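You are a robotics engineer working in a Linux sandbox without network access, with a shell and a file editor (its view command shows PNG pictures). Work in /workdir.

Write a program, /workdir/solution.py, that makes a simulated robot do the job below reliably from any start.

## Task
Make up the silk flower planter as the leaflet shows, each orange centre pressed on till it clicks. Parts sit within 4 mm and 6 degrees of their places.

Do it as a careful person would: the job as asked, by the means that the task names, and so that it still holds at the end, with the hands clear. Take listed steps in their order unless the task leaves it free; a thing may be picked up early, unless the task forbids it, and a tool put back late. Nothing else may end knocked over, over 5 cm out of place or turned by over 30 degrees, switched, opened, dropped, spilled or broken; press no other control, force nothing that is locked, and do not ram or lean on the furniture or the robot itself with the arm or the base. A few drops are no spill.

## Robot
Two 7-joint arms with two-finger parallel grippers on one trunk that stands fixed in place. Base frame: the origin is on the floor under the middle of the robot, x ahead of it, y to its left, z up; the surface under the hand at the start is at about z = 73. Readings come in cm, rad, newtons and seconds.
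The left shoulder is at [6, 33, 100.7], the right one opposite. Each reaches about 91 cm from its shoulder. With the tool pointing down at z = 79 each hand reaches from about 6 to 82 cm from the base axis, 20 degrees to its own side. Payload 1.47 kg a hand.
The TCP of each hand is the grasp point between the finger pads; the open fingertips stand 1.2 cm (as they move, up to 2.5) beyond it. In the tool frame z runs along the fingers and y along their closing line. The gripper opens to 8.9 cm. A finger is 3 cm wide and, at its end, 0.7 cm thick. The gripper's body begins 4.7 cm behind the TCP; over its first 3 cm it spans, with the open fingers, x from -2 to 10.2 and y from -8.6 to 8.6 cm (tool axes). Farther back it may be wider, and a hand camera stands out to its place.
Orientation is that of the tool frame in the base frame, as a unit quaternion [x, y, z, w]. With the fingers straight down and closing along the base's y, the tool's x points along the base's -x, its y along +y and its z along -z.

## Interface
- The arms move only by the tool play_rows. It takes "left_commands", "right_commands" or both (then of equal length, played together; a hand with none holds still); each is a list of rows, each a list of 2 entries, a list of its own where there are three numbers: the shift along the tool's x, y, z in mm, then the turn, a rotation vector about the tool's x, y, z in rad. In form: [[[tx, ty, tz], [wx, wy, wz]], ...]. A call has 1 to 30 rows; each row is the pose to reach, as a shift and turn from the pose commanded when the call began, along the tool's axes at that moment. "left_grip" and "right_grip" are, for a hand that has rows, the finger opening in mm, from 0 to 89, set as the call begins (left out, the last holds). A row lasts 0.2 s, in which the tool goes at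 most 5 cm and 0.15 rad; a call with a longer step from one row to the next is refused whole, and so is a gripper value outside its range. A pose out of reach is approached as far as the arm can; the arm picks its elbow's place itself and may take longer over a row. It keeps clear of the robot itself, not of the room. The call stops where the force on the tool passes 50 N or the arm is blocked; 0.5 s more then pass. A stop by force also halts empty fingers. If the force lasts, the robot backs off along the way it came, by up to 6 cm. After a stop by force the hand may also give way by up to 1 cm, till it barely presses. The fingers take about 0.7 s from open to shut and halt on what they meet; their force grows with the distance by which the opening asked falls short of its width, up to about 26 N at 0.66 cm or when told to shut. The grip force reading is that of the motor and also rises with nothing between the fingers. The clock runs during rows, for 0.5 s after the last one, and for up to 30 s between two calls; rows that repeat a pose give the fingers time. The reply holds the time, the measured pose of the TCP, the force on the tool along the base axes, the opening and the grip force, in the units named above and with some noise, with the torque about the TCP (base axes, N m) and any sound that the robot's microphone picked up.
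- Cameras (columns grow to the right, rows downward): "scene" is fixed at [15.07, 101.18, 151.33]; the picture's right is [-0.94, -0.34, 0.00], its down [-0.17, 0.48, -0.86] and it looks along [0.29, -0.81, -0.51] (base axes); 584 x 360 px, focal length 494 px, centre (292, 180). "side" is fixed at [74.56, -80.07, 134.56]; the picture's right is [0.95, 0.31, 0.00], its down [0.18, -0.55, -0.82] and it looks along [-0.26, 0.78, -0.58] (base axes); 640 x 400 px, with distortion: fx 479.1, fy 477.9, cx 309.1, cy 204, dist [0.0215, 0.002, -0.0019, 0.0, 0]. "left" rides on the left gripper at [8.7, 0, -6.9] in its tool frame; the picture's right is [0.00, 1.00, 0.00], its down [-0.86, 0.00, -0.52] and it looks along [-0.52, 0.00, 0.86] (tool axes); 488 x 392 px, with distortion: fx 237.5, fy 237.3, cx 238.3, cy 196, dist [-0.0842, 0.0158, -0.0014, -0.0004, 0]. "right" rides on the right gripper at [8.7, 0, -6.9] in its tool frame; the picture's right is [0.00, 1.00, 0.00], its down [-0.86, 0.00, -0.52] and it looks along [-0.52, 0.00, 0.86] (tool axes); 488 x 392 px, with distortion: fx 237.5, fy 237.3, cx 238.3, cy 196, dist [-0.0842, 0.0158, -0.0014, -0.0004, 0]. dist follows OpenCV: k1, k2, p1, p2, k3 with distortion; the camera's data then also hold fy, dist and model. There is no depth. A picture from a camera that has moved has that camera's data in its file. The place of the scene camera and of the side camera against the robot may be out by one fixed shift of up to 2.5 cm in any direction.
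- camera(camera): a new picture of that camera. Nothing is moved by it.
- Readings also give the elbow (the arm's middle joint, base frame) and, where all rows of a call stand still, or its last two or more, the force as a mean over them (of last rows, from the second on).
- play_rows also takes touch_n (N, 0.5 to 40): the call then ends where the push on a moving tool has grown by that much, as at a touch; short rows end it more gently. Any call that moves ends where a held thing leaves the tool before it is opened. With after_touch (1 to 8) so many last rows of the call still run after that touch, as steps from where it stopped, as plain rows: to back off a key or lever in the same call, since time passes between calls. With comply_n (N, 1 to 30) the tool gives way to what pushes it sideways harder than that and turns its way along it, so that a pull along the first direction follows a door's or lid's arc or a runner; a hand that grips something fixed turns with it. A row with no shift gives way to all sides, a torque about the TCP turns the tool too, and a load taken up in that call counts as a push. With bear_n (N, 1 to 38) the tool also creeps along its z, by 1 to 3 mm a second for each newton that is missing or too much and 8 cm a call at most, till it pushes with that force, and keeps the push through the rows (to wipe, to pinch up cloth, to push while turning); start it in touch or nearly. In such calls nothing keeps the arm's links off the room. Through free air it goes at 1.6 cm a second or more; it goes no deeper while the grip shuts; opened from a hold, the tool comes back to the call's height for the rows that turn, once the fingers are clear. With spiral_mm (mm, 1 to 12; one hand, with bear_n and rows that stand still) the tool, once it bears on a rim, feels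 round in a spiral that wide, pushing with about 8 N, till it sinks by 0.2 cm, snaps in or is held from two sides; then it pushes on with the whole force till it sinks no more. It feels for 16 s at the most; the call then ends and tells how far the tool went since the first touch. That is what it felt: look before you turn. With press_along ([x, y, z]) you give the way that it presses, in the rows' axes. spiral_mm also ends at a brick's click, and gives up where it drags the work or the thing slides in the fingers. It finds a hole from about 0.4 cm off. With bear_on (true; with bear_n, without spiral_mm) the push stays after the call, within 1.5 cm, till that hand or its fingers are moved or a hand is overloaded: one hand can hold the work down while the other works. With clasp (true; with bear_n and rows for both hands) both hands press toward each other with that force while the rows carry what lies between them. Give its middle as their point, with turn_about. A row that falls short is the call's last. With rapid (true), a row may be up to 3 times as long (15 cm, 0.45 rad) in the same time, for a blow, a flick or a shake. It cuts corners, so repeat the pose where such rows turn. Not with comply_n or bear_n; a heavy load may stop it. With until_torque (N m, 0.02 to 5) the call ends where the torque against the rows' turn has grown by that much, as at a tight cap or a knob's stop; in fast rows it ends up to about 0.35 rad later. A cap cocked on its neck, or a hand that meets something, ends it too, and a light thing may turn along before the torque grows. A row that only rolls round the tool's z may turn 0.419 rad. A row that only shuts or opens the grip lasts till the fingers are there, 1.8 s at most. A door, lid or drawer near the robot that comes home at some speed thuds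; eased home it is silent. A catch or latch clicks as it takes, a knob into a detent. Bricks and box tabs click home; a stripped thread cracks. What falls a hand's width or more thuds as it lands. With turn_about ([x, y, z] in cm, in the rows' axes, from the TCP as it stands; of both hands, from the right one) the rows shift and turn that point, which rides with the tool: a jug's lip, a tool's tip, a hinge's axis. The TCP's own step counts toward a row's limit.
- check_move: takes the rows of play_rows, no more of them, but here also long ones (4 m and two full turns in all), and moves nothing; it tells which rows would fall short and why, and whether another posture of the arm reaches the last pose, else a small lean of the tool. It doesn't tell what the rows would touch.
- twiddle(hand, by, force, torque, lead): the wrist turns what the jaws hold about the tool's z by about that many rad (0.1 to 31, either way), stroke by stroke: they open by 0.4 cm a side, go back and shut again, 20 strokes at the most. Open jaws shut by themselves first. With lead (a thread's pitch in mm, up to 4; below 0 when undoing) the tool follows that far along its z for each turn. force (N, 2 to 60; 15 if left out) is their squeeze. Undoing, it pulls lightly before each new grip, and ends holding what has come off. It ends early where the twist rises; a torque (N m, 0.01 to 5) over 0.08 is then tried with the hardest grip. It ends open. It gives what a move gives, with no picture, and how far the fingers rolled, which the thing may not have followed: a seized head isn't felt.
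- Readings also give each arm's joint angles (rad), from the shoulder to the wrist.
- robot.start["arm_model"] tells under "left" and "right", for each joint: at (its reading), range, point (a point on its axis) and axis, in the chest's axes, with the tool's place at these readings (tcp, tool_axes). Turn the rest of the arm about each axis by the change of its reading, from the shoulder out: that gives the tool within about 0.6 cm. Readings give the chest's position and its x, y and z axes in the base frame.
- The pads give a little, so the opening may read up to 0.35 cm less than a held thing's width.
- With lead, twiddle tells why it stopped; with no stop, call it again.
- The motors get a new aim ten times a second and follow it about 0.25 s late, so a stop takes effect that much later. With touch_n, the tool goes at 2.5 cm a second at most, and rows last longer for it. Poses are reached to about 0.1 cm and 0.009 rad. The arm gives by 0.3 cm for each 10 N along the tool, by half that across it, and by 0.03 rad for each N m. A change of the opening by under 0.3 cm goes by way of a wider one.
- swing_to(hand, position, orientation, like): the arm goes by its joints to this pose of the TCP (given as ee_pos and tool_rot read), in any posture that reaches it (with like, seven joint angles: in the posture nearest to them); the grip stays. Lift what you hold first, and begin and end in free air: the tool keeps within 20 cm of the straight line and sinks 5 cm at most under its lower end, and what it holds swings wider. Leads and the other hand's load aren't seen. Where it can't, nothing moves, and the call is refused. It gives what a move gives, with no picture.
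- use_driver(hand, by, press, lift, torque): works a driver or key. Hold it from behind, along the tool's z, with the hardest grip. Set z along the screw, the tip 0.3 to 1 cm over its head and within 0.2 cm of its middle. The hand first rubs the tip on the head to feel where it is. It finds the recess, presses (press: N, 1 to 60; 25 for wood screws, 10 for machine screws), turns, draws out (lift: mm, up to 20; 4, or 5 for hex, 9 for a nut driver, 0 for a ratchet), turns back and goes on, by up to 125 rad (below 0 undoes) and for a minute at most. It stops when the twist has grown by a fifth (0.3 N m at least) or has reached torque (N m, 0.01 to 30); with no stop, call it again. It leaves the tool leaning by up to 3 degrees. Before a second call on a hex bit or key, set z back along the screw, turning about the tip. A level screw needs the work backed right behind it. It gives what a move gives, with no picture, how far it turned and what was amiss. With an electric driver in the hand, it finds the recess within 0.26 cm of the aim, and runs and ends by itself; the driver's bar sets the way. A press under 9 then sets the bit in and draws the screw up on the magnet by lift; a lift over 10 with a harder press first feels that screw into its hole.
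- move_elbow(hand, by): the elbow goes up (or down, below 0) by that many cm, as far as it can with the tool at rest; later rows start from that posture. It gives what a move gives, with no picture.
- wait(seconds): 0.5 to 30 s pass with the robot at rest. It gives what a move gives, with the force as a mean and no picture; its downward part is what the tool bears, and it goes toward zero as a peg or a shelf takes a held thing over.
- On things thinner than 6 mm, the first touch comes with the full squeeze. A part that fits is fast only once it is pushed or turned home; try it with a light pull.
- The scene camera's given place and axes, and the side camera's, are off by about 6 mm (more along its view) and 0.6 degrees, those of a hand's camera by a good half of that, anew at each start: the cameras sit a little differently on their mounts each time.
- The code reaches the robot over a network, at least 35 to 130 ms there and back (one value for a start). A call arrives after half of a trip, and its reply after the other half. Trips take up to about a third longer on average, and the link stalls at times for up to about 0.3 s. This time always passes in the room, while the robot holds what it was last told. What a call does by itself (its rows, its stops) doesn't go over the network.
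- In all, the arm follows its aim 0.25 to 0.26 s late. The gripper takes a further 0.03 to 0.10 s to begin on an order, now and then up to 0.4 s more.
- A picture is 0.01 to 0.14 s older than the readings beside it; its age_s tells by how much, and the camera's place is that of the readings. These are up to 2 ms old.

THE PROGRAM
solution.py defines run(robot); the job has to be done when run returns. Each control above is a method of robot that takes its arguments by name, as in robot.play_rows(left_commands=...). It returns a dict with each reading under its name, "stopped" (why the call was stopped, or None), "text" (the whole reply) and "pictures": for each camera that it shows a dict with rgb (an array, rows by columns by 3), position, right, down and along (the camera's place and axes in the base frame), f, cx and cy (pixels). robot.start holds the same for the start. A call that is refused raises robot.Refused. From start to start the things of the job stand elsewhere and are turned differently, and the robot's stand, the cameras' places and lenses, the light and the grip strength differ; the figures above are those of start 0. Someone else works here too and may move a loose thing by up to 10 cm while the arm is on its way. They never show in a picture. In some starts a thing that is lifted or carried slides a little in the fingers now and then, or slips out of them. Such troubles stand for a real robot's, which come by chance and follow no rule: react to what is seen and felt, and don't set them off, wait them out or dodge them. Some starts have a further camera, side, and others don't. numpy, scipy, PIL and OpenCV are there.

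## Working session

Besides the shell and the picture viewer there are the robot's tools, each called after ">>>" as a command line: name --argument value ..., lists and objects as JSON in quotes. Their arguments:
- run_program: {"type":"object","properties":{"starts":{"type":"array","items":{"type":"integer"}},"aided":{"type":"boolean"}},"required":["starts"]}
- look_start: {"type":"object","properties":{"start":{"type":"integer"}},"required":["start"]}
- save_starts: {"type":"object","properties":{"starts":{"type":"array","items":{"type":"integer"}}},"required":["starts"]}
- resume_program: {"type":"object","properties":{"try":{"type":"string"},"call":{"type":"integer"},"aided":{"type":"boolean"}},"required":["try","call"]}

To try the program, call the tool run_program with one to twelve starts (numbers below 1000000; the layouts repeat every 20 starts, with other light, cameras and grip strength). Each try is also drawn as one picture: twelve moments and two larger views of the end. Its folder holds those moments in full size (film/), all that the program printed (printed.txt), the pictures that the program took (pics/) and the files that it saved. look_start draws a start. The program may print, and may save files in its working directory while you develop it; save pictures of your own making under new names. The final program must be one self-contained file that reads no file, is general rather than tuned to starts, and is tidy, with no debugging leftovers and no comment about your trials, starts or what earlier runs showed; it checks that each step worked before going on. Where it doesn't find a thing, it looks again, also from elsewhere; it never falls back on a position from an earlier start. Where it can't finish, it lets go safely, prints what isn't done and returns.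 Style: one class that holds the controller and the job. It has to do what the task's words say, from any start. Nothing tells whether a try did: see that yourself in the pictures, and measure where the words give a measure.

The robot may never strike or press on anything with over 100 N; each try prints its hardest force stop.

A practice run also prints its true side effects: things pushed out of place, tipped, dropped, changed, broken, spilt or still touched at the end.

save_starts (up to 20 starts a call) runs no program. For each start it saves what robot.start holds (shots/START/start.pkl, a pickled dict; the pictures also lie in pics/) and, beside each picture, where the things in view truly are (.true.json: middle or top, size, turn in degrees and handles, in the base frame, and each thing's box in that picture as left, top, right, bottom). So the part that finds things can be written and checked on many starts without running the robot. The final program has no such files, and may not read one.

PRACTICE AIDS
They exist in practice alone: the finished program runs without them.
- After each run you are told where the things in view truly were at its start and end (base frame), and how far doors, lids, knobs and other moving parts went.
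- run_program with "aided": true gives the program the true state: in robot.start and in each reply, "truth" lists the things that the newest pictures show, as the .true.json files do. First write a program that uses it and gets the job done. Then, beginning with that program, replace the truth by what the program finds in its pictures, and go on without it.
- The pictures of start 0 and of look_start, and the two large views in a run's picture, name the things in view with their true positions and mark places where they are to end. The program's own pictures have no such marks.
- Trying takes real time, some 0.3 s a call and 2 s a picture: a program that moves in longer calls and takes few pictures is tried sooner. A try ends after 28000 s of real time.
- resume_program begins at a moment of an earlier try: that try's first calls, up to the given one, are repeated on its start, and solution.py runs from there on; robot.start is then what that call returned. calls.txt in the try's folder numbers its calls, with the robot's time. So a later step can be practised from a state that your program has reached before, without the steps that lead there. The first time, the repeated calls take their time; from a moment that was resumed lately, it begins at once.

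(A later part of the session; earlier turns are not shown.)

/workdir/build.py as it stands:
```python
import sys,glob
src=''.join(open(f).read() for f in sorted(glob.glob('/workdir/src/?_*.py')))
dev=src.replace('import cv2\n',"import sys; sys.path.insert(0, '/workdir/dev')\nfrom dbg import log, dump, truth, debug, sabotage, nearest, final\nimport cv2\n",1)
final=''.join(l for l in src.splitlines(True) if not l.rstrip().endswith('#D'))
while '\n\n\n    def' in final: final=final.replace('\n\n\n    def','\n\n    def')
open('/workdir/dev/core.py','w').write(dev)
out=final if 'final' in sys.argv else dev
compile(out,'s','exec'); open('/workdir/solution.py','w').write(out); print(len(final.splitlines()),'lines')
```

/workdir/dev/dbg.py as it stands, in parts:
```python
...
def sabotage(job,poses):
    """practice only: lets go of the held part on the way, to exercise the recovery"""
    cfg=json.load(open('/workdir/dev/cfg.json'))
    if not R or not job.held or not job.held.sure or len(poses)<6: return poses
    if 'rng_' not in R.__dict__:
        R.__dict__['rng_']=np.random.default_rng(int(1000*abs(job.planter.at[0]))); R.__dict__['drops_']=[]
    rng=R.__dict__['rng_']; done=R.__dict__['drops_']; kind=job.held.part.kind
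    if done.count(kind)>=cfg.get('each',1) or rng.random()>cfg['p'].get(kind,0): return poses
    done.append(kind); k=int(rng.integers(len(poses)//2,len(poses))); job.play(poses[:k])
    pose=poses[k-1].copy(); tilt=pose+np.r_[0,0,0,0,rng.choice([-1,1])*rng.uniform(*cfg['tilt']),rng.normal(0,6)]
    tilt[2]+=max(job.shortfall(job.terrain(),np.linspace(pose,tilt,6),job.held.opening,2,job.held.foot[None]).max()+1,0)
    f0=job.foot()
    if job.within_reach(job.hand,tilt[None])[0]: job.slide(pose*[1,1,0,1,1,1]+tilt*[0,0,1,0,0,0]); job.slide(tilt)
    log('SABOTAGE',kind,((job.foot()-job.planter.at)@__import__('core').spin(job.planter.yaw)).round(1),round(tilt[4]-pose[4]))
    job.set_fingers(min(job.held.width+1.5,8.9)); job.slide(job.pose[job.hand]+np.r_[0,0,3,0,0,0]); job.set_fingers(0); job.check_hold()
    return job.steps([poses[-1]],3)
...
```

```bash
cd /workdir; for r in 016_start487 018_start507 018_start561 018_start465 016_start396; do echo == $r; grep -B3 -A1 "slipped\|has shifted" runs/$r/log.txt | cut -c1-200 | head -24; done
```

```text
== 016_start487
  set down [48.3 15.  76.2 20.  -8.   0. ] part pitch -8 rise 0
  #243 t418 l n14 [57.39, 6.84, 86.27] F [0.8, -0.7, -0.6] w 0.0  stopped in row 7 (left hand): the held thing left the tool; the commanded pose is now the measured one 
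  #244 t419 l n3 [57.36, 6.71, 86.37] F [-0.3, -0.5, -0.6] w 0.0   
MISHAP the green leaf slipped out of the fingers
  #246 t422 l n7 [52.14, 4.53, 94.72] F [-0.2, 0.1, 0.6] w 8.87 {'left_grip': 89.0}  
--
  #338 t588 l n7 [48.33, 14.71, 75.63] F [0.0, -0.2, 0.7] w 3.24 {'touch_n': 4}  
  #339 t589 l n1 [48.33, 14.71, 75.64] F [0.5, 0.8, 0.0] w 2.03 {'left_grip': 0.0}  
  #340 t590 l n6 [48.37, 14.68, 78.65] F [0.5, 0.3, 0.2] w 0.02   
MISHAP the green leaf slipped out of the fingers
  #342 t595 l n15 [43.28, 12.75, 94.64] F [-0.5, 0.5, -0.6] w 8.89 {'left_grip': 89.0}  
--
  #363 t629 l n8 [46.56, 11.93, 75.61] F [-0.5, 0.7, 0.7] w 8.89 {'touch_n': 4}  
  #364 t631 l n1 [46.67, 11.95, 75.91] F [-0.7, 1.0, 6.8] w 8.01 {'left_grip': 0.0}  
  #365 t632 l n6 [46.53, 11.76, 77.53] F [-0.9, -3.2, 9.0] w 1.77  stopped in row 4 (left hand): the held thing left the tool; the commanded pose is now the measured one 
MISHAP the green leaf slipped out of the fingers
  #367 t634 l n8 [42.15, 10.62, 94.02] F [0.4, -0.4, 0.5] w 8.84 {'left_grip': 89.0}  
--
  #396 t675 l n6 [46.12, 15.07, 78.66] F [0.4, -0.2, 0.1] w 2.05   
  setting purple [65.9  6.8 83.1 90.4 -0.   0. ] 1.5
  #398 t678 l n11 [65.94, 6.76, 92.58] F [0.6, -0.5, 0.4] w 1.9   
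MISHAP the leaf has shifted in the fingers
  set down [48.  19.4 75.8 20.  -0.   0. ] part pitch 0 rise 0
== 018_start507
  setting yellow [66.  -2.1 86.9 20.   8.   0. ] 0.0
  #369 t637 l n17 [56.77, 19.83, 85.16] F [-1.5, -1.6, 0.6] w 0.0  stopped in row 7 (left hand): the held thing left the tool; the commanded pose is now the measured one 
  #370 t638 l n3 [56.77, 20.23, 84.98] F [-0.2, -0.3, 0.8] w 0.0   
MISHAP the green calyx slipped out of the fingers
  #372 t641 l n8 [51.54, 18.36, 94.46] F [-0.2, 0.9, 0.0] w 8.86 {'left_grip': 89.0}  
== 018_start561
  #411 t704 r n6 [68.41, -27.24, 78.74] F [-0.1, -0.2, -1.0] w 5.65   
  setting pink [  69.5    3.5   87.8 -120.   -16.     0. ] 0.7
  #413 t708 r n18 [69.36, 3.52, 92.75] F [-0.3, 0.1, -0.3] w 5.44   
MISHAP the large has shifted in the fingers
  set down [ 49.8  10.3  75.8 -20.  -16.    0. ] part pitch -16 rise 0
== 018_start465
  #465 t795 r n6 [59.19, -29.72, 78.4] F [-0.4, 0.3, -0.3] w 5.67   
  setting yellow [ 60.6  -5.4  87.6 -40.   -0.    0. ] 0.1
  #467 t798 r n15 [60.49, -5.46, 92.62] F [-0.5, 0.1, 0.6] w 5.53   
MISHAP the large has shifted in the fingers
  set down [ 43.5  -0.1  75.6 -20.   -0.    0. ] part pitch 0 rise 0
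== 016_start396
  #277 t478 r n6 [46.72, 0.02, 78.62] F [0.5, 0.2, -0.3] w 2.05   
  setting pink [ 64.3  -8.1  83.2 -89.3  -0.    0. ] 0.5
  #279 t481 r n11 [64.36, -7.98, 92.72] F [0.1, 0.2, -0.4] w 1.81   
MISHAP the leaf has shifted in the fingers
  set down [ 42.    1.4  75.8 -20.   -0.    0. ] part pitch 0 rise 0
```

```bash
cd /workdir; sed -i 's|k=int(rng.integers(len(poses)//2,len(poses)))|k=int(rng.integers(max(len(poses)//4,1),len(poses)))|' dev/dbg.py; echo '{"p":{"bow":0.45,"stem":0.22,"leaf":0.15,"calyx":0.1,"large":0.12,"small":0.12,"centre":0.25},"each":1,"tilt":[0,25]}' > dev/cfg.json; python build.py
```

```text
1561 lines
```

>>> run_program --starts '[842,865,886,911,932,954,975,999,1007,1029]' --aided true

```text
start 842: the program ran to its end; ended at 2124 s after 1289 calls; force stops 1, the hardest at 50 N; side effects: none; picture: runs/021_start842/film.png
truly, at the start (base frame, cm): flower planter middle [49.8, -8.9, 75.4], turned -90.0 degrees; flower stem middle [50.5, 12.9, 80.0], turned -87.0 degrees; leaf pair middle [28.4, -0.8, 73.7], turned 93.0 degrees; flower calyx middle [37.4, 16.1, 73.5], turned 67.0 degrees; large pink petal cup middle [42.7, -27.6, 74.0], turned 91.0 degrees; small pink petal cup middle [30.1, -27.7, 74.0], turned -83.0 degrees; flower stem middle [54.3, 13.1, 80.0], turned -87.0 degrees; leaf pair middle [50.0, 21.7, 73.7], turned -116.0 degrees; flower calyx middle [25.3, 12.9, 73.5], turned -68.0 degrees; large yellow petal cup middle [39.6, -15.6, 74.0], turned -101.0 degrees; small yellow petal cup middle [37.4, -4.7, 74.0], turned 114.0 degrees; flower stem middle [58.1, 13.2, 80.0], turned -87.0 degrees; leaf pair middle [66.7, 23.1, 73.7], turned -21.0 degrees; flower calyx middle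 [42.3, 26.2, 73.5], turned -167.0 degrees; large purple petal cup middle [57.0, -28.0, 74.0], turned 175.0 degrees; small purple petal cup middle [58.5, -5.1, 74.0], turned 38.0 degrees
truly, at the end (base frame, cm): flower planter middle [50.9, -8.7, 75.4], turned -87.0 degrees; flower stem middle [52.2, -17.5, 81.0], turned -104.0 degrees; leaf pair middle [42.8, -11.0, 74.0], turned 20.0 degrees; flower calyx middle [37.4, 16.1, 73.5], turned 67.0 degrees; large pink petal cup middle [42.7, -27.6, 74.0], turned 91.0 degrees; small pink petal cup middle [30.1, -27.7, 74.0], turned -83.0 degrees; flower stem middle [51.1, 0.1, 81.0], turned -93.0 degrees; leaf pair middle [38.5, -13.8, 73.7], turned 1.0 degrees; flower calyx middle [25.3, 12.9, 73.5], turned -68.0 degrees; large yellow petal cup middle [30.0, 1.3, 74.0], turned 8.0 degrees; small yellow petal cup middle [36.0, -2.1, 74.0], turned 112.0 degrees; flower stem middle [51.7, -8.7, 81.0], turned -79.0 degrees; leaf pair middle [36.2, 9.0, 73.7], turned 80.0 degrees; flower calyx middle [42.3, 26.2, 73.5], turned -167.0 degrees; large purple petal cup middle [57.0, -28.0, 74.0], turned 175.0 degrees; small purple petal cup middle [29.9, -12.2, 74.0], turned 56.0 degrees
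Stopped because the leaf would not go into its place. Steps not done: leaf, calyx, large, small, centre.

start 865: the program ran to its end; ended at 1304 s after 787 calls; force stops 0; side effects: none; picture: runs/021_start865/film.png
truly, at the start (base frame, cm): flower planter middle [59.8, -5.3, 75.4], turned -92.0 degrees; flower stem middle [55.0, 12.1, 80.0], turned -94.0 degrees; leaf pair middle [34.7, 1.5, 73.7], turned -19.0 degrees; flower calyx middle [45.4, 21.1, 73.5], turned 88.0 degrees; large pink petal cup middle [38.2, -12.0, 74.0], turned -8.0 degrees; small pink petal cup middle [46.2, -33.7, 74.0], turned -73.0 degrees; flower stem middle [58.8, 11.8, 80.0], turned -94.0 degrees; leaf pair middle [61.7, 24.4, 73.7], turned 20.0 degrees; flower calyx middle [36.9, 14.3, 73.5], turned 46.0 degrees; large yellow petal cup middle [59.2, -29.6, 74.0], turned -163.0 degrees; small yellow petal cup middle [36.7, -24.9, 74.0], turned 75.0 degrees; flower stem middle [62.6, 11.5, 80.0], turned -94.0 degrees; leaf pair middle [77.8, 24.8, 73.7], turned -122.0 degrees; flower calyx middle [43.7, 9.6, 73.5], turned 0.0 degrees; large purple petal cup middle [49.2, -8.8, 74.0], turned -33.0 degrees; small purple petal cup middle [65.2, -21.8, 74.0], turned -2.0 degrees
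truly, at the end (base frame, cm): flower planter middle [59.8, -5.3, 75.4], turned -92.0 degrees; flower stem middle [60.3, -14.1, 81.0], turned -105.0 degrees; leaf pair middle [60.3, -14.1, 80.8], turned -92.0 degrees; flower calyx middle [60.6, -5.4, 84.6], turned 88.0 degrees; large pink petal cup middle [60.9, 3.4, 86.1], turned -8.0 degrees; small pink petal cup middle [60.9, 3.4, 86.9], turned -74.0 degrees; flower stem middle [60.9, 3.4, 81.0], turned -106.0 degrees; leaf pair middle [60.9, 3.4, 80.8], turned -91.0 degrees; flower calyx middle [60.2, -14.1, 84.6], turned 47.0 degrees; large yellow petal cup middle [60.5, -5.3, 86.1], turned 157.0 degrees; small yellow petal cup middle [60.6, -5.3, 86.9], turned 55.0 degrees; flower stem middle [60.6, -5.3, 81.0], turned -105.0 degrees; leaf pair middle [60.6, -5.4, 80.8], turned -91.0 degrees; flower calyx middle [60.9, 3.4, 84.6], turned 7.0 degrees; large purple petal cup middle [60.2, -14.1, 86.1], turned -53.0 degrees; small purple petal cup middle [60.2, -14.1, 86.9], turned -150.0 degrees
The planter is made up.

start 886: the program ran to its end; ended at 1427 s after 803 calls; force stops 0; side effects: none; picture: runs/021_start886/film.png
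truly, at the start (base frame, cm): flower planter middle [54.3, 4.0, 75.4], turned -90.0 degrees; flower stem middle [51.0, 23.5, 80.0], turned -72.0 degrees; leaf pair middle [40.8, 11.4, 73.7], turned -179.0 degrees; flower calyx middle [40.3, 31.1, 73.5], turned 168.0 degrees; large pink petal cup middle [41.5, -2.2, 74.0], turned 160.0 degrees; small pink petal cup middle [62.9, -15.2, 74.0], turned 11.0 degrees; flower stem middle [54.6, 24.7, 80.0], turned -72.0 degrees; leaf pair middle [64.7, 25.5, 73.7], turned -89.0 degrees; flower calyx middle [32.7, 37.5, 73.5], turned 18.0 degrees; large yellow petal cup middle [51.9, -22.3, 74.0], turned 172.0 degrees; small yellow petal cup middle [34.0, 22.5, 74.0], turned -36.0 degrees; flower stem middle [58.2, 25.9, 80.0], turned -72.0 degrees; leaf pair middle [55.4, 35.1, 73.7], turned -18.0 degrees; flower calyx middle [41.4, 6.2, 73.5], turned 60.0 degrees; large purple petal cup middle [63.5, -4.4, 74.0], turned 0.0 degrees; small purple petal cup middle [30.8, 4.0, 74.0], turned -31.0 degrees
truly, at the end (base frame, cm): flower planter middle [54.3, 4.0, 75.4], turned -90.0 degrees; flower stem middle [55.1, 12.8, 81.0], turned -69.0 degrees; leaf pair middle [55.1, 4.0, 80.8], turned -91.0 degrees; flower calyx middle [55.1, 12.8, 84.6], turned 169.0 degrees; large pink petal cup middle [55.1, 12.8, 86.1], turned 139.0 degrees; small pink petal cup middle [66.4, 5.8, 74.7], turned 149.0 degrees; flower stem middle [55.1, 4.0, 81.0], turned -72.0 degrees; leaf pair middle [55.1, 12.8, 80.8], turned -90.0 degrees; flower calyx middle [55.1, -4.8, 84.6], turned -21.0 degrees; large yellow petal cup middle [55.1, 3.9, 86.1], turned 172.0 degrees; small yellow petal cup middle [55.1, 4.0, 86.9], turned -39.0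 degrees; flower stem middle [55.1, -4.8, 81.0], turned -82.0 degrees; leaf pair middle [55.2, -4.8, 80.8], turned -92.0 degrees; flower calyx middle [55.1, 4.0, 84.6], turned 30.0 degrees; large purple petal cup middle [55.1, -4.8, 86.1], turned -38.0 degrees; small purple petal cup middle [55.1, -4.8, 86.9], turned -33.0 degrees
Stopped because the pink small could not be taken to its place. Steps not done: small, centre.

start 911: the program ran to its end; ended at 1197 s after 717 calls; force stops 0; side effects: none; picture: runs/021_start911/film.png
truly, at the start (base frame, cm): flower planter middle [54.3, 4.0, 75.4], turned -90.0 degrees; flower stem middle [54.0, 22.0, 80.0], turned -87.0 degrees; leaf pair middle [44.1, 10.4, 73.7], turned -130.0 degrees; flower calyx middle [44.0, 19.6, 73.5], turned -149.0 degrees; large pink petal cup middle [40.5, -5.9, 74.0], turned 115.0 degrees; small pink petal cup middle [30.3, -20.5, 74.0], turned -160.0 degrees; flower stem middle [57.8, 22.2, 80.0], turned -87.0 degrees; leaf pair middle [33.9, 16.0, 73.7], turned -147.0 degrees; flower calyx middle [33.7, 26.2, 73.5], turned -49.0 degrees; large yellow petal cup middle [48.4, -16.9, 74.0], turned -155.0 degrees; small yellow petal cup middle [63.1, 10.4, 74.0], turned 31.0 degrees; flower stem middle [61.6, 22.4, 80.0], turned -87.0 degrees; leaf pair middle [67.4, 34.0, 73.7], turned 79.0 degrees; flower calyx middle [32.4, 36.8, 73.5], turned -54.0 degrees; large purple petal cup middle [60.9, -15.3, 74.0], turned 15.0 degrees; small purple petal cup middle [45.8, -25.5, 74.0], turned -155.0 degrees
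truly, at the end (base frame, cm): flower planter middle [54.3, 4.0, 75.4], turned -90.0 degrees; flower stem middle [55.1, 12.8, 81.0], turned -77.0 degrees; leaf pair middle [55.1, 12.8, 80.8], turned -88.0 degrees; flower calyx middle [55.1, 12.8, 84.6], turned -170.0 degrees; large pink petal cup middle [55.1, 12.8, 86.1], turned 85.0 degrees; small pink petal cup middle [55.1, 12.8, 86.9], turned -179.0 degrees; flower stem middle [55.1, 4.0, 81.0], turned -81.0 degrees; leaf pair middle [55.1, 3.9, 80.8], turned -89.0 degrees; flower calyx middle [55.1, 4.0, 84.6], turned -47.0 degrees; large yellow petal cup middle [55.1, 4.0, 86.1], turned -149.0 degrees; small yellow petal cup middle [55.1, 4.0, 86.9], turned 48.0 degrees; flower stem middle [55.1, -4.9, 81.0], turned -89.0 degrees; leaf pair middle [55.1, -4.9, 80.8], turned 90.0 degrees; flower calyx middle [55.1, -4.8, 84.6], turned -142.0 degrees; large purple petal cup middle [55.1, -4.9, 86.1], turned 14.0 degrees; small purple petal cup middle [55.1, -4.8, 86.9], turned -133.0 degrees
The planter is made up.

start 932: the program ran to its end; ended at 521 s after 286 calls; force stops 0; side effects: none; picture: runs/021_start932/film.png
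truly, at the start (base frame, cm): flower planter middle [56.7, 2.1, 75.4], turned -83.0 degrees; flower stem middle [61.1, 23.0, 80.0], turned -106.0 degrees; leaf pair middle [53.7, 33.2, 73.7], turned -117.0 degrees; flower calyx middle [35.5, 24.4, 73.5], turned 6.0 degrees; large pink petal cup middle [73.9, -25.2, 74.0], turned -117.0 degrees; small pink petal cup middle [46.7, -22.2, 74.0], turned 1.0 degrees; flower stem middle [64.8, 22.0, 80.0], turned -106.0 degrees; leaf pair middle [69.9, 33.6, 73.7], turned -102.0 degrees; flower calyx middle [43.6, 35.0, 73.5], turned 38.0 degrees; large yellow petal cup middle [68.2, -5.0, 74.0], turned 171.0 degrees; small yellow petal cup middle [45.7, 8.9, 74.0], turned 171.0 degrees; flower stem middle [68.4, 21.0, 80.0], turned -106.0 degrees; leaf pair middle [44.9, 17.7, 73.7], turned 155.0 degrees; flower calyx middle [47.3, 0.4, 73.5], turned -71.0 degrees; large purple petal cup middle [67.5, -13.5, 74.0], turned -173.0 degrees; small purple petal cup middle [39.9, -21.3, 74.0], turned 22.0 degrees
truly, at the end (base frame, cm): flower planter middle [56.7, 2.1, 75.4], turned -83.0 degrees; flower stem middle [61.1, 23.0, 80.0], turned -106.0 degrees; leaf pair middle [53.7, 33.2, 73.7], turned -117.0 degrees; flower calyx middle [35.5, 24.4, 73.5], turned 6.0 degrees; large pink petal cup middle [73.9, -25.2, 74.0], turned -117.0 degrees; small pink petal cup middle [46.7, -22.2, 74.0], turned 1.0 degrees; flower stem middle [64.8, 22.0, 80.0], turned -106.0 degrees; leaf pair middle [69.9, 33.6, 73.7], turned -102.0 degrees; flower calyx middle [43.6, 35.0, 73.5], turned 38.0 degrees; large yellow petal cup middle [37.5, 1.3, 74.0], turned 161.0 degrees; small yellow petal cup middle [45.7, 8.9, 74.0],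 turned 171.0 degrees; flower stem middle [68.4, 21.0, 80.0], turned -106.0 degrees; leaf pair middle [44.9, 17.7, 73.7], turned 155.0 degrees; flower calyx middle [47.3, 0.4, 73.5], turned -71.0 degrees; large purple petal cup middle [67.5, -13.5, 74.0], turned -173.0 degrees; small purple petal cup middle [39.9, -21.3, 74.0], turned 22.0 degrees
Stopped because the red bow could not be taken to its place. Steps not done: bow, stem, leaf, calyx, large, small, centre.

start 954: the program ran to its end; ended at 1372 s after 800 calls; force stops 0; side effects: none; picture: runs/021_start954/film.png
truly, at the start (base frame, cm): flower planter middle [54.3, -2.3, 75.4], turned 98.0 degrees; flower stem middle [46.0, 18.9, 80.0], turned -101.0 degrees; leaf pair middle [31.0, 26.7, 73.7], turned 94.0 degrees; flower calyx middle [30.0, 17.5, 73.5], turned -61.0 degrees; large pink petal cup middle [28.7, -28.9, 74.0], turned -66.0 degrees; small pink petal cup middle [48.0, -26.3, 74.0], turned 143.0 degrees; flower stem middle [49.8, 18.2, 80.0], turned -101.0 degrees; leaf pair middle [51.3, 29.1, 73.7], turned -78.0 degrees; flower calyx middle [29.1, -0.4, 73.5], turned 16.0 degrees; large yellow petal cup middle [26.2, -9.3, 74.0], turned -152.0 degrees; small yellow petal cup middle [36.8, -18.2, 74.0], turned -33.0 degrees; flower stem middle [53.5, 17.5, 80.0], turned -101.0 degrees; leaf pair middle [40.1, 31.2, 73.7], turned 20.0 degrees; flower calyx middle [33.0, 11.2, 73.5], turned 14.0 degrees; large purple petal cup middle [38.5, -5.7, 74.0], turned 103.0 degrees; small purple petal cup middle [59.1, -33.0, 74.0], turned -50.0 degrees
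truly, at the end (base frame, cm): flower planter middle [54.3, -2.3, 75.4], turned 98.0 degrees; flower stem middle [54.7, -11.2, 81.0], turned -100.0 degrees; leaf pair middle [53.6, -2.5, 80.8], turned -81.0 degrees; flower calyx middle [52.3, 6.2, 84.6], turned -60.0 degrees; large pink petal cup middle [54.7, -11.3, 86.1], turned -67.0 degrees; small pink petal cup middle [54.7, -11.2, 86.9], turned 140.0 degrees; flower stem middle [52.3, 6.2, 81.0], turned -100.0 degrees; leaf pair middle [54.8, -11.2, 80.8], turned -82.0 degrees; flower calyx middle [54.7, -11.2, 84.6], turned 16.0 degrees; large yellow petal cup middle [53.5, -2.4, 86.1], turned -171.0 degrees; small yellow petal cup middle [53.5, -2.4, 86.9], turned 45.0 degrees; flower stem middle [53.5, -2.5, 81.0], turned 40.0 degrees; leaf pair middle [52.3, 6.2, 80.8], turned -83.0 degrees; flower calyx middle [53.5, -2.5, 84.6], turned 14.0 degrees; large purple petal cup middle [52.4, 6.2, 86.1], turned 77.0 degrees; small purple petal cup middle [52.4, 6.2, 86.9], turned -48.0 degrees
The planter is made up.

start 975: the program ran to its end; ended at 445 s after 246 calls; force stops 0; side effects: none; picture: runs/021_start975/film.png
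truly, at the start (base frame, cm): flower planter middle [49.3, -6.0, 75.4], turned -90.0 degrees; flower stem middle [47.4, 14.0, 80.0], turned -90.0 degrees; leaf pair middle [38.3, 25.2, 73.7], turned -103.0 degrees; flower calyx middle [40.6, -16.5, 73.5], turned -55.0 degrees; large pink petal cup middle [61.6, -34.8, 74.0], turned 157.0 degrees; small pink petal cup middle [39.4, -23.3, 74.0], turned -109.0 degrees; flower stem middle [51.2, 14.0, 80.0], turned -90.0 degrees; leaf pair middle [69.2, 28.4, 73.7], turned 120.0 degrees; flower calyx middle [36.3, 7.2, 73.5], turned 84.0 degrees; large yellow petal cup middle [35.3, -33.2, 74.0], turned 159.0 degrees; small yellow petal cup middle [26.9, -0.4, 74.0], turned -51.0 degrees; flower stem middle [55.0, 14.0, 80.0], turned -90.0 degrees; leaf pair middle [28.4, 22.7, 73.7], turned -13.0 degrees; flower calyx middle [34.5, -12.6, 73.5], turned -94.0 degrees; large purple petal cup middle [53.7, -25.4, 74.0], turned -66.0 degrees; small purple petal cup middle [45.9, -36.3, 74.0], turned 50.0 degrees
truly, at the end (base frame, cm): flower planter middle [49.3, -6.0, 75.4], turned -90.0 degrees; flower stem middle [50.1, 2.8, 81.0], turned -80.0 degrees; leaf pair middle [38.3, 25.2, 73.7], turned -103.0 degrees; flower calyx middle [40.6, -16.5, 73.5], turned -55.0 degrees; large pink petal cup middle [61.6, -34.8, 74.0], turned 157.0 degrees; small pink petal cup middle [39.4, -23.3, 74.0], turned -109.0 degrees; flower stem middle [55.3, -7.2, 77.6], turned -140.0 degrees; leaf pair middle [69.2, 28.4, 73.7], turned 120.0 degrees; flower calyx middle [36.3, 7.2, 73.5], turned 84.0 degrees; large yellow petal cup middle [35.3, -33.2, 74.0], turned 159.0 degrees; small yellow petal cup middle [26.9, -0.4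, 74.0], turned -51.0 degrees; flower stem middle [54.9, 13.9, 80.0], turned -90.0 degrees; leaf pair middle [28.4, 22.7, 73.7], turned -13.0 degrees; flower calyx middle [34.5, -12.6, 73.5], turned -94.0 degrees; large purple petal cup middle [53.7, -25.4, 74.0], turned -66.0 degrees; small purple petal cup middle [45.9, -36.3, 74.0], turned 50.0 degrees
Stopped because there is no room to set the stem down. Steps not done: stem, leaf, calyx, large, small, centre.

start 999: the program ran to its end; ended at 667 s after 391 calls; force stops 0; side effects: none; picture: runs/021_start999/film.png
truly, at the start (base frame, cm): flower planter middle [59.5, 2.3, 75.4], turned -90.0 degrees; flower stem middle [57.4, 19.0, 80.0], turned -90.0 degrees; leaf pair middle [74.5, 29.7, 73.7], turned -133.0 degrees; flower calyx middle [68.7, 12.5, 73.5], turned -13.0 degrees; large pink petal cup middle [55.4, -19.9, 74.0], turned -96.0 degrees; small pink petal cup middle [50.0, -6.2, 74.0], turned 81.0 degrees; flower stem middle [61.2, 19.0, 80.0], turned -90.0 degrees; leaf pair middle [42.1, 32.8, 73.7], turned -16.0 degrees; flower calyx middle [35.6, 18.7, 73.5], turned -33.0 degrees; large yellow petal cup middle [44.9, -19.4, 74.0], turned -107.0 degrees; small yellow petal cup middle [49.1, 0.9, 74.0], turned 113.0 degrees; flower stem middle [65.0, 19.0, 80.0], turned -90.0 degrees; leaf pair middle [67.1, 29.0, 73.7], turned -80.0 degrees; flower calyx middle [46.5, 25.0, 73.5], turned -24.0 degrees; large purple petal cup middle [41.3, -9.5, 74.0], turned 82.0 degrees; small purple petal cup middle [72.2, -31.8, 74.0], turned 52.0 degrees
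truly, at the end (base frame, cm): flower planter middle [59.5, 2.3, 75.4], turned -90.0 degrees; flower stem middle [60.2, 11.1, 81.0], turned -81.0 degrees; leaf pair middle [74.5, 29.7, 73.7], turned -133.0 degrees; flower calyx middle [40.5, -0.1, 73.5], turned 6.0 degrees; large pink petal cup middle [55.4, -19.9, 74.0], turned -96.0 degrees; small pink petal cup middle [50.0, -6.2, 74.0], turned 81.0 degrees; flower stem middle [58.0, 25.0, 75.0], turned -48.0 degrees; leaf pair middle [42.1, 32.8, 73.7], turned -16.0 degrees; flower calyx middle [35.6, 18.7, 73.5], turned -33.0 degrees; large yellow petal cup middle [44.9, -19.4, 74.0], turned -107.0 degrees; small yellow petal cup middle [49.1, 0.9, 74.0], turned 113.0 degrees; flower stem middle [60.3, -6.5, 81.0], turned -59.0 degrees; leaf pair middle [67.1, 29.0, 73.7], turned -80.0 degrees; flower calyx middle [46.5, 25.0, 73.5], turned -24.0 degrees; large purple petal cup middle [41.3, -9.5, 74.0], turned 82.0 degrees; small purple petal cup middle [72.2, -31.8, 74.0], turned 52.0 degrees
Stopped because there is no room to set the stem down. Steps not done: stem, leaf, calyx, large, small, centre.

start 1007: the program ran to its end; ended at 1044 s after 625 calls; force stops 0; side effects: none; picture: runs/021_start1007/film.png
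truly, at the start (base frame, cm): flower planter middle [66.7, -2.0, 75.4], turned 90.0 degrees; flower stem middle [59.6, 26.5, 80.0], turned -91.0 degrees; leaf pair middle [41.3, 35.9, 73.7], turned 34.0 degrees; flower calyx middle [57.2, 14.4, 73.5], turned -42.0 degrees; large pink petal cup middle [59.4, -22.0, 74.0], turned 127.0 degrees; small pink petal cup middle [46.0, -26.8, 74.0], turned 79.0 degrees; flower stem middle [63.4, 26.5, 80.0], turned -91.0 degrees; leaf pair middle [63.3, 35.9, 73.7], turned 19.0 degrees; flower calyx middle [49.9, 5.5, 73.5], turned 88.0 degrees; large yellow petal cup middle [52.0, -7.4, 74.0], turned -23.0 degrees; small yellow petal cup middle [41.4, 3.2, 74.0], turned -132.0 degrees; flower stem middle [67.2, 26.4, 80.0], turned -91.0 degrees; leaf pair middle [75.7, 32.1, 73.7], turned -51.0 degrees; flower calyx middle [51.3, 33.3, 73.5], turned 8.0 degrees; large purple petal cup middle [71.5, -24.6, 74.0], turned 63.0 degrees; small purple petal cup middle [41.2, -10.4, 74.0], turned -151.0 degrees
truly, at the end (base frame, cm): flower planter middle [66.7, -2.0, 75.4], turned 90.0 degrees; flower stem middle [65.9, -10.9, 81.0], turned -111.0 degrees; leaf pair middle [65.8, -2.0, 80.8], turned -89.0 degrees; large pink petal cup middle [66.0, -10.9, 86.1], turned 178.0 degrees; small pink petal cup middle [65.9, -10.8, 86.9], turned 95.0 degrees; flower stem middle [65.9, -2.0, 81.0], turned -70.0 degrees; leaf pair middle [66.0, -10.8, 80.8], turned -90.0 degrees; large yellow petal cup middle [65.9, -2.0, 86.1], turned -53.0 degrees; small yellow petal cup middle [65.8, -2.1, 86.9], turned -132.0 degrees; flower stem middle [65.9, 6.7, 81.0], turned -90.0 degrees; leaf pair middle [65.9, 6.7, 80.8], turned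 -90.0 degrees; large purple petal cup middle [65.9, 6.8, 86.1], turned 22.0 degrees; small purple petal cup middle [65.9, 6.7, 86.9], turned -149.0 degrees; bow pick middle [69.2, 2.4, 77.5], turned 91.0 degrees; flower centre middle [65.9, -10.9, 88.0], turned 35.0 degrees; flower centre middle [65.9, 6.7, 88.0], turned -86.0 degrees
The planter is made up.

start 1029: the program ran to its end; ended at 913 s after 448 calls; force stops 0; side effects: none; picture: runs/021_start1029/film.png
truly, at the start (base frame, cm): flower planter middle [59.3, -1.0, 75.4], turned -90.0 degrees; flower stem middle [47.4, 19.1, 80.0], turned -63.0 degrees; leaf pair middle [48.6, 2.7, 73.7], turned -31.0 degrees; flower calyx middle [52.2, 29.8, 73.5], turned 138.0 degrees; large pink petal cup middle [72.8, -28.8, 74.0], turned -180.0 degrees; small pink petal cup middle [65.2, -30.5, 74.0], turned 125.0 degrees; flower stem middle [50.8, 20.9, 80.0], turned -63.0 degrees; leaf pair middle [81.4, 25.2, 73.7], turned 8.0 degrees; flower calyx middle [60.7, 17.9, 73.5], turned -48.0 degrees; large yellow petal cup middle [47.9, -13.2, 74.0], turned -148.0 degrees; small yellow petal cup middle [52.1, -22.5, 74.0], turned 123.0 degrees; flower stem middle [54.1, 22.6, 80.0], turned -63.0 degrees; leaf pair middle [60.4, 31.4, 73.7], turned 10.0 degrees; flower calyx middle [35.4, 18.7, 73.5], turned -170.0 degrees; large purple petal cup middle [66.1, -18.7, 74.0], turned -97.0 degrees; small purple petal cup middle [42.5, -23.5, 74.0], turned -98.0 degrees
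truly, at the end (base frame, cm): flower planter middle [59.3, -1.0, 75.4], turned -90.0 degrees; flower stem middle [60.1, 7.8, 81.0], turned -83.0 degrees; leaf pair middle [60.1, -1.0, 80.8], turned -91.0 degrees; flower calyx middle [52.2, 29.8, 73.5], turned 138.0 degrees; large pink petal cup middle [72.8, -28.8, 74.0], turned -180.0 degrees; small pink petal cup middle [65.2, -30.5, 74.0], turned 125.0 degrees; flower stem middle [60.1, -1.0, 81.0], turned -61.0 degrees; leaf pair middle [84.4, 19.7, 73.7], turned -153.0 degrees; flower calyx middle [60.7, 17.9, 73.5], turned -48.0 degrees; large yellow petal cup middle [47.9, -13.2, 74.0], turned -148.0 degrees; small yellow petal cup middle [52.1, -22.5, 74.0], turned 123.0 degrees; flower stem middle [60.1, -9.9, 81.0], turned -62.0 degrees; leaf pair middle [60.1, -9.9, 80.8], turned -90.0 degrees; flower calyx middle [35.4, 18.7, 73.5], turned -170.0 degrees; large purple petal cup middle [66.1, -18.7, 74.0], turned -97.0 degrees; small purple petal cup middle [42.5, -23.5, 74.0], turned -98.0 degrees
Stopped because the green leaf could not be taken to its place. Steps not done: leaf, calyx, large, small, centre.
```

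```bash
cd /workdir; W=380 python dev/summ.py 021 | sed 's/WAYS [^|]*| //g; s/MISHAP the //g; s/ of the fingers//g; s/STOP stopped in row [0-9]* (\(left\|right\) hand): //g' | grep -v "^  #[0-9]* [a-z]* [^|]*| [0-9] probes[^|]*$" | cut -c1-400
```

```text
== 021_start1007 #625 t1044 23 plans | The planter is made up.
  #276 leaf ['pink'] [48. 15. 73.] right 0 0 | pic53 review bow bow 4.5 0.62 TRUE None | #299 pic53 STRAIGHTEN bow bow 4.5 left [64.80203279 2.37187507 82.23316361 0.40545674 45. 0.] inf | pic54 review bow bow 4.1 0.61 TRUE None | pic54 review leaf pink -4.1 0.75 TRUE ([0.0, -0.1], 7.1, 'yaw', -4.4, 'tilt', 0) | #302 pic54 STRAIGHTEN leaf pink -4.1 right [61.11269824 -10.83927466 83.18316361 0.405
  #359 calyx ['pink'] [51.4 33.3 73.] left 16 0 | pic65 review bow bow 4.5 0.62 TRUE None
  #534 centre ['pink'] [58.5 0.1 73.] right 16 0 | #547 pic93 SABOTAGE centre [5.5 3.3 15.9] -13 | #550 pic93 orange centre slipped out | #569 pic99 BLOB centre [43.4 -4.5 74.3] 184 3 | FOUND centre [42. -4.8 73.7] tilt 89 None 0.76 TRUE None
  #569 centre [] [42. -4.8 73.7] right 0 0 | #603 pic106 BLOB centre [51. -0.3 74.4] 133 3 | FOUND centre [51. -0.3 73.] tilt 0 None 0.84 TRUE None
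  #603 centre ['pink'] [51. -0.3 73.] right 0 0 | FINAL 15 parts; pin leaf yaw0, yel leaf yaw1, pur leaf yaw0
== 021_start1029 #448 t913 8 plans | Stopped because the green leaf could not be taken to its place. Steps not done: leaf, calyx, large, small, centre.
  #122 stem ['pink'] [47.4 19.1 73.5] right 8 0 | #133 pic30 SABOTAGE stem [0.8 8.8 8.3] -13 | #136 pic30 green stem slipped out | #155 pic36 BLOB stem [60.1 7.8 81.1] 253 3 | FOUND stem [60.1 7.8 74.5] tilt 0 pink 0.74 TRUE ([-0.0, 0.0], 1.5, 'yaw', 7.0, 'tilt', 0)
  #258 leaf [] [81.5 25.2 73.] left -45 38 | #270 pic53 the held thing left the tool; the commanded pose is now the measured one | #270 pic53 green leaf slipped out | #291 pic59 BLOB leaf [84.3 20.9 77.3] 137 3 | FOUND leaf [84.5 19.7 73.] tilt 0 None 0.82 TRUE ([-0.1, 0.
== 021_start842 #1289 t2124 23 plans | Stopped because the leaf would not go into its place. Steps not done: leaf, calyx, large, small, centre.
  #121 bow ['bow'] [29.5 24.1 73.] left -24 0 | #137 pic28 SABOTAGE bow [-9.8 16.6 6.1] 22 | #140 pic28 red bow slipped out | #164 pic34 BLOB bow [35.6 5. 74.9] 104 3 | #175 pic37 BLOB bow [64.3 2.7 77.6] 19 3 | #184 pic4
  #202 bow ['bow'] [39.9 7.1 73.1] left 0 90 | pic43 last look 0.5 0.39 | #263 pic45 red bow is not in its place | #284 pic51 BLOB bow [48.7 -13.8 78.6] 121 3 | FOUND bow [43.7 -14.9 78.5] tilt 91 None 0.72 TRUE None | 14 probes: [0.61 0.16]-0.44 [0.67 0.26]-0.76 [0.58 0.28]-0.85 [0.03 0.1]-2.28
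  #284 bow ['bow'] [43.7 -14.9 78.5] left 0 90 | #323 pic58 BLOB bow [30.5 40.5 75.3] 142 3 | #333 pic61 BLOB bow [34.8 10.4 74.] 86 3 | FOUND bow [31. 7.1 73.3] tilt 84 None 0.64 TRUE None
  #333 bow ['bow'] [31. 7.1 73.3] left 0 90 | #381 pic64 red bow is not in its place | #402 pic70 BLOB bow [45.2 -13.6 78.3] 1063 3 | FOUND bow [44.9 -13.5 73.3] tilt 3 None 0.76 TRUE None | 11 probes: [-0.18 -0.04]0.11 [-0.15 -0.19]0.09 [-0.18 -0.21]-0.02 [-0.35 -0.14]-2.03
  #506 leaf ['yellow'] [28.4 -0.9 73.] left 0 0 | #521 pic88 SABOTAGE leaf [-9.8 2.9 10.9] -21 | #524 pic88 green leaf slipped out | #544 pic94 BLOB leaf [41.5 -12.6 74.3] 156 3 | FOUND leaf [41.7 -12.2 74.] tilt 73 None 0.58 TRUE ([0.0, 0.1], -0.3, 'yaw', 54.3, 'tilt', 72)
  #544 large [] [39.7 -15.6 73.] left 24 0 | #549 pic95 MISHAP there is no room for the fingers at the large
  #568 leaf [] [41.7 -12.2 74.] left 0 90 | #577 pic98 BAD GRASP True 1.56 | #579 pic98 green leaf could not be gripped | #601 pic104 BLOB leaf [42.8 -11.7 74.3] 156 3 | #611 pic107 BLOB leaf [52.6 -14.5 81.3] 45 3 | #620 pic110
  #620 leaf [] [52.3 -17.6 80.2] right 0 90 | #656 pic117 BLOB leaf [32.8 10.5 74.3] 823 3 | FOUND leaf [32.8 10.5 73.] tilt 0 None 0.8 TRUE ([-0.0, 0.1], 0.0, 'yaw', 51.3, 'tilt', 0)
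  #656 leaf ['yellow'] [32.8 10.5 73.] right 0 0 | #729 pic120 leaf would not go into its place | #756 pic126 BLOB leaf [37.6 -18.1 74.6] 1060 3 | FOUND leaf [37.5 -18.2 73.] tilt 0 None 0.83 TRUE ([-0.0, 0.0], 0.0, 'yaw', 70.3, 'tilt', 0) | 18 probes: [-0.11 0.44]-0.08 [-0.22 -0.17]-0.09 [0.38 0.33]-0.1 [-0.05 -0.39]-0.09
  #756 leaf ['yellow'] [37.5 -18.2 73.] right 0 0 | #838 pic129 leaf would not go into its place | #840 pic129 the force on the tool passed its limit at 50 N (the readings are from after th | #841 pic129 right arm was stopped on its way | #866 pic135 BLOB leaf [40.3 -12.3 74.6] 1916 3 | WAYS [(0 0.0 0.57) (180 1.2 0.55) (70 0.9 0.46) (70 0.9 0.46) (0 0.0 0.57) (19 0.4 0.
  #866 leaf [] [42.5 -10.6 73.4] left 0 0 | #872 pic136 BAD GRASP False 3.28 | #874 pic136 green leaf could not be gripped | #895 pic142 BLOB leaf [39.4 -13.1 74.6] 1545 3 | #905 pic145 BLOB leaf [45.5 -10.7 74.8] 81 3 | #914 pi
  #914 leaf ['yellow'] [66.7 23. 73.] left 0 0 | #992 pic151 leaf would not go into its place | #1016 pic157 BLOB leaf [48.3 20.7 74.7] 1113 3 | FOUND leaf [48.3 20.9 73.] tilt 0 None 0.84 TRUE ([-0.0, 0.1], 0.0, 'yaw', -89.7, 'tilt', 0) | 18 probes: [-0.14 -0.36]-0.16 [0.2 0.22]-0.35 [0.1 0.45]-0.31 [0.27 -0.07]-0.41
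  #1016 leaf ['yellow'] [48.3 20.9 73.] left 0 0 | #1089 pic160 leaf would not go into its place | #1113 pic166 BLOB leaf [36.2 8.8 74.2] 738 3 | FOUND leaf [36.2 8.8 73.] tilt 0 None 0.81 TRUE ([-0.0, 0.1], 0.0, 'yaw', -9.7, 'tilt', 0) | 18 probes: [0.09 -0.46]-0.2 [-0.26 0.19]-0.16 [0.25 -0.26]-0.04 [0.1 0.38]-0.04
  #1113 leaf ['yellow'] [36.2 8.8 73.] left 0 0 | #1184 pic169 leaf would not go into its place | #1208 pic175 BLOB leaf [48.1 20.6 74.6] 1106 3 | FOUND leaf [48.1 20.8 73.] tilt 0 None 0.84 TRUE ([-0.0, 0.1], 0.0, 'yaw', -89.7, 'tilt', 0) | 18 probes: [0.12 0.13]-0.04 [-0.25 -0.05]-0.15 [-0.18 0.39]-0.15 [-0.11 -0.56]-0.15
  #1208 leaf ['yellow'] [48.1 20.8 73.] left 0 0 | #1282 pic178 leaf would not go into its place | FINAL 3 parts; yel leaf z90.7 yaw-3 | 18 probes: [0.02 0.39]-0.22 [0.18 -0.14]-0.34 [-0.02 -0.58]-0.98 [-0.07 -0.1]-0.52
== 021_start865 #787 t1304 24 plans | The planter is made up.
  #109 bow ['bow'] [43.6 2.4 73.] right 0 0 | #129 pic28 SABOTAGE bow [-2.1 -2.2 8.3] -17 | #132 pic28 red bow slipped out | #158 pic34 BLOB bow [56.9 -11.8 80.4] 697 3 | FOUND bow [57.2 -7.3 78.] tilt 56 None 0.76 TRUE None
  #340 leaf ['yellow'] [77.8 24.9 73.] left -16 0 | #354 pic55 the held thing left the tool; the commanded pose is now the measured one | #355 pic55 green leaf slipped out | #375 pic61 BLOB leaf [77.7 25.4 74.2] 830 3 | FOUND leaf [77.8 25.4 73.] tilt 0 None 0.85 TRUE ([-0.0, -0.
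  #449 calyx ['pink'] [43.7 9.6 73.] right 0 0 | #499 pic74 calyx would not go into its place | #530 pic80 BLOB calyx [43.4 0.5 74.2] 390 3 | FOUND calyx [43.4 0.4 73.] tilt 0 None 0.8 TRUE ([0.0, -0.1], 0.0, 'yaw', -80.9, 'tilt', 0) | 10 probes: [0.32 -0.03]0.03 [-0.36 0.07]-0.01 [-0.1 -0.07]-0.04 [0.19 -0.27]-0.78
  #640 small ['yellow'] [36.7 -24.8 73.] right 0 0 | #657 pic99 SABOTAGE small [-10.5 -9.8 11.3] -1 | #660 pic99 yellow small slipped out | #682 pic105 BLOB small [49. -14.6 74.9] 1015 3 | FOUND small [49. -14.7 73.] tilt 0 None 0.8 TRUE ([0.0, -0.1], 0.0, 'yaw', -9.9, 'tilt', 0)
  #763 centre ['pink'] [56.3 -21.1 73.] right 24 0 | FINAL 15 parts; pin leaf yaw1, yel leaf yaw1, pur leaf yaw0
== 021_start886 #803 t1426 22 plans | Stopped because the pink small could not be taken to its place. Steps not done: small, centre.
  #302 leaf [] [64.8 25.5 73.1] left -38 12 | #317 pic52 SABOTAGE leaf [-7.5 17.2 4.7] -11 | #320 pic52 green leaf slipped out | #339 pic58 BLOB leaf [43.6 23.4 74.3] 571 3 | FOUND leaf [43.7 23.7 74.4] tilt 180 None 0.76 TRUE ([0.0, 0.0], 0.0, 'yaw', -39.0, 'tilt', 180)
  #339 leaf [] [43.7 23.7 74.4] right 0 90 | pic59 last look 0.22 0.39 | #346 pic59 BAD GRASP True 0.0 | #348 pic59 green leaf could not be gripped | #369 pic65 BLOB leaf [41.3 25.3 74.3] 632 3 | FOUND leaf [41.3 25.4 74.4] tilt 180 None 0.8 TRUE ([-0.0, 0.1], 0.0, 'yaw', -39.0, 'tilt', 180)
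  #369 leaf [] [41.3 25.4 74.4] left 0 0 | #400 pic72 BLOB leaf [34.7 12.9 74.7] 1057 3 | FOUND leaf [34.6 13. 73.1] tilt 0 None 0.84 TRUE ([0.0, -0.0], 0.0, 'yaw', -71.0, 'tilt', 0)
  #558 small ['pink'] [63. -15.2 73.1] right 0 0 | #573 pic101 SABOTAGE small [3.4 -2. 16.5] -5 | #576 pic101 pink small slipped out | #595 pic107 BLOB small [66.9 5.8 75.5] 278 3 | #605 pic110 BLOB small [68.4 -4.3 85.7] 232 3 | WAYS [(70 1.3 0.41) (70 1.3 0.2) (70 1.3 0.2) (70 1.3 0.18) (0 0.0 0.17) (93 4.2 
  #615 small ['purple'] [30.9 3.9 73.1] right 0 0 | #632 pic116 pink small could not be taken to its place | #651 pic122 BLOB small [66.4 5.6 75.2] 749 3 | #661 pic125 BLOB small [69.8 3. 87.5] 26 3 | #671 pic128 BLOB small [69.4 2
== 021_start911 #717 t1197 24 plans | The planter is made up.
  #339 calyx ['purple'] [32.5 36.8 73.] left 24 0 | pic62 review leaf purple 3.1 0.76 TRUE ([-0.0, 0.0], 7.1, 'yaw', 2.9, 'tilt', 0) | 4 probes: [0.11 -0.01]-0.06 [0. -0.06]-0.07 [-0.26 -0.]-0.1 [-0.04 0.16]-0.88
  #397 large ['yellow'] [48.4 -16.8 73.] right 0 0 | #411 pic67 SABOTAGE large [-2.6 -12.6 15.7] 14 | #414 pic67 yellow large slipped out | #433 pic73 BLOB large [54.9 -13.3 76.5] 3990 3 | FOUND large [55.3 -13.8 73.] tilt 0 None 0.84 TRUE ([0.0, -0.0], 0.0, 'yaw', -67.1, 'tilt', 0)
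  #433 large ['yellow'] [55.3 -13.8 73.] right 16 0 | pic76 slip [0.15 -0.36 0.] w 5.32 | 5 probes: [0.02 0.14]-0.16 [-0.07 -0.08]-0.11 [-0.21 0.15]-0.15 [0.1 -0.09]-0.96
  #470 large ['pink'] [40.6 -6. 73.] right 0 0 | pic80 review leaf purple 3.5 0.65 TRUE ([-0.0, 0.0], 7.1, 'yaw', 1.9, 'tilt', 0) | #493 pic80 STRAIGHTEN leaf purple 3.5 right [50.23715165 -4.80882444 83.17771155 0.05529872 45. 0.] 3.6
  #566 centre ['pink'] [34.5 3. 73.] right 0 0 | #582 pic93 SABOTAGE centre [-13.9 2.6 8.] -7 | #585 pic93 orange centre slipped out | #605 pic99 BLOB centre [43.2 18.6 74.1] 127 3 | FOUND centre [42. 18.8 73.6] tilt 89 None 0.74 TRUE None
  #605 centre [] [42. 18.8 73.6] left 0 0 | #651 pic106 BLOB centre [39.4 -0.1 74.2] 95 3 | FOUND centre [39.4 -0. 73.] tilt 0 None 0.77 TRUE None
  #693 centre ['purple'] [61.3 28. 73.] left 0 0 | FINAL 15 parts; pin leaf yaw2, yel leaf yaw1, pur leaf yaw0
== 021_start932 #286 t521 3 plans | Stopped because the red bow could not be taken to its place. Steps not done: bow, stem, leaf, calyx, large, small, centre.
  #128 bow ['bow'] [44.5 -7.5 73.] left 0 0 | #143 pic28 SABOTAGE bow [-6.2 -5.3 6.6] 2 | #146 pic28 red bow slipped out | #170 pic34 BLOB bow [51.8 -4.1 78.1] 839 3 | FOUND bow [51.8 -4.1 73.] tilt 0 None 0.75 TRUE None | #170 pic34 red bow could not be taken to its place | #192 pic40 BLOB bow [
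  #280 bow ['bow'] [51.7 -4.1 73.] left 31 90 | #284 pic65 MISHAP there is no room for the fingers at the bow | #284 pic65 red bow could not be taken to its place | FINAL 0 parts;
== 021_start954 #800 t1372 25 plans | The planter is made up.
  #185 stem ['yellow'] [53.5 17.5 73.5] left 0 0 | #201 pic36 SABOTAGE stem [-2.5 -14.5 7.7] 23 | #204 pic36 green stem slipped out | #225 pic42 BLOB stem [46.6 9.9 74.7] 741 3 | FOUND stem [52.1 11.6 73.5] tilt 88 None 0.71 TRUE ([0.1, 0.0], -0.6, 'yaw', 6.5, 'tilt', 87)
  #225 stem ['yellow'] [52.1 11.6 73.5] left 0 0 | #238 pic44 DOUBT
  #460 large ['purple'] [38.5 -5.7 73.] right 0 0 | #473 pic78 SABOTAGE large [11.1 -1.9 9.3] -4 | #476 pic78 purple large slipped out | #500 pic84 BLOB large [43.5 -1.6 75.2] 2499 3 | FOUND large [43.4 -1.7 73.] tilt 0 None 0.84 TRUE ([0.1, -0.0], 0.0, 'yaw', -0.5, 'tilt', 0)
  #526 small ['yellow'] [36.8 -18.2 73.] right 0 0 | #543 pic90 SABOTAGE small [13.1 9.2 8.4] 11 | #546 pic90 yellow small slipped out | #572 pic96 BLOB small [42.4 -13.9 74.9] 1008 3 | FOUND small [42.4 -13.9 73.] tilt 0 None 0.8 TRUE ([-0.0, -0.1], -0.2, 'yaw', 51.5, 'tilt', 9)
  #572 small ['yellow'] [42.4 -13.9 73.] right 0 0 | pic99 slip [0.51 -0.21 0.] w 3.83 | 6 probes: [0.11 -0.14]-0.21 [-0.19 0.13]-0.25 [-0.14 -0.14]-0.21 [0.35 -0.03]-1.01
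  #657 centre ['yellow'] [42.4 -15.8 73.] right 0 0 | #670 pic108 SABOTAGE centre [8.1 5. 13.9] -24 | #673 pic108 orange centre slipped out | #692 pic114 BLOB centre [45. -7.9 74.1] 179 3 | FOUND centre [46. -8.3 73.7] tilt 91 None 0.81 TRUE None
  #692 centre [] [46. -8.3 73.7] right 0 0 | #731 pic121 BLOB centre [39. -0. 74.4] 140 3 | FOUND centre [39. -0.1 73.] tilt 0 None 0.84 TRUE None
  #772 centre ['purple'] [56.6 -20.6 73.] right -8 0 | pic131 review bow bow -4.1 0.67 TRUE None | #795 pic131 STRAIGHTEN bow bow -4.1 left [51.81183109 1.77362147 82.25633996 7.53663233 45. 0.] inf | FINAL 15 parts; pin leaf yaw0, yel leaf yaw1, pur leaf yaw-1
== 021_start975 #246 t445 6 plans | Stopped because there is no room to set the stem down. Steps not done: stem, leaf, calyx, large, small, centre.
  #115 centre [] [57.3 8.7 73.] left 24 0 | #120 pic25 MISHAP there is no room for the fingers at the centre
  #194 stem ['yellow'] [51.2 14. 73.5] left 8 0 | #209 pic36 SABOTAGE stem [-3.2 -0.5 9.4] -22 | #212 pic36 green stem slipped out | #231 pic42 BLOB stem [54. -7.1 78.] 696 3 | FOUND stem [49.3 -7.3 79.5] tilt 107 None 0.7 TRUE ([-0.1, 0.0], 2.0, 'yaw', -46.0, 'tilt', 106)
  #231 stem ['yellow', 'purple'] [49.3 -7.3 79.5] left 0 0 | #241 pic43 MISHAP there is no room to set the stem down | FINAL 1 parts;
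== 021_start999 #391 t667 10 plans | Stopped because there is no room to set the stem down. Steps not done: stem, leaf, calyx, large, small, centre.
  #89 calyx [] [68.8 12.5 73.] left 0 0 | #94 pic25 MISHAP there is no room for the fingers at the calyx
  #111 bow ['bow'] [55.6 27.4 73.] left -8 0 | #125 pic30 DOUBT | #132 pic31 SABOTAGE bow [-3.1 -6.5 22.8] -1 | #135 pic31 red bow slipped out | #155 pic37 BLOB bow [49.9 -10.5 74.7] 657 3 | FOUND bow [49.2 -10.8 78.8] tilt 180 None 0.75 TRUE None
  #155 bow ['bow'] [49.2 -10.8 78.8] left 0 0 | #190 pic44 BLOB bow [60.4 -30.4 74.3] 345 3 | FOUND bow [61.7 -31. 78.8] tilt 180 None 0.68 TRUE None
  #190 bow ['bow'] [61.7 -31. 78.8] right 0 90 | #228 pic51 BLOB bow [45.3 11.3 74.1] 85 3 | #238 pic54 BLOB bow [43.1 12.4 74.2] 18 3 | FOUND bow [43.5 6.5 73.2] tilt 83 None 0.66 TRUE None
  #238 bow ['bow'] [43.5 6.5 73.2] left 0 90 | pic57 review bow bow -0.1 0.44 TRUE None | 15 probes: [0.15 0.34]0.13 [0.24 0.44]0.1 [0.19 0.42]0.03 [-0.06 0.39]-1.93
  #341 stem ['yellow'] [61.3 19. 73.5] left 0 0 | #357 pic65 SABOTAGE stem [-3.9 11.4 7.5] -5 | #360 pic65 green stem slipped out | #379 pic71 BLOB stem [57.8 23.8 75.2] 484 3 | FOUND stem [57.4 18.9 76.6] tilt 105 None 0.77 TRUE ([-0.1, -0.0], -0.7, 'yaw', 41.8, 'tilt', 106)
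  #379 stem ['yellow'] [57.4 18.9 76.6] left 0 0 | #386 pic72 MISHAP there is no room to set the stem down | FINAL 2 parts;
```

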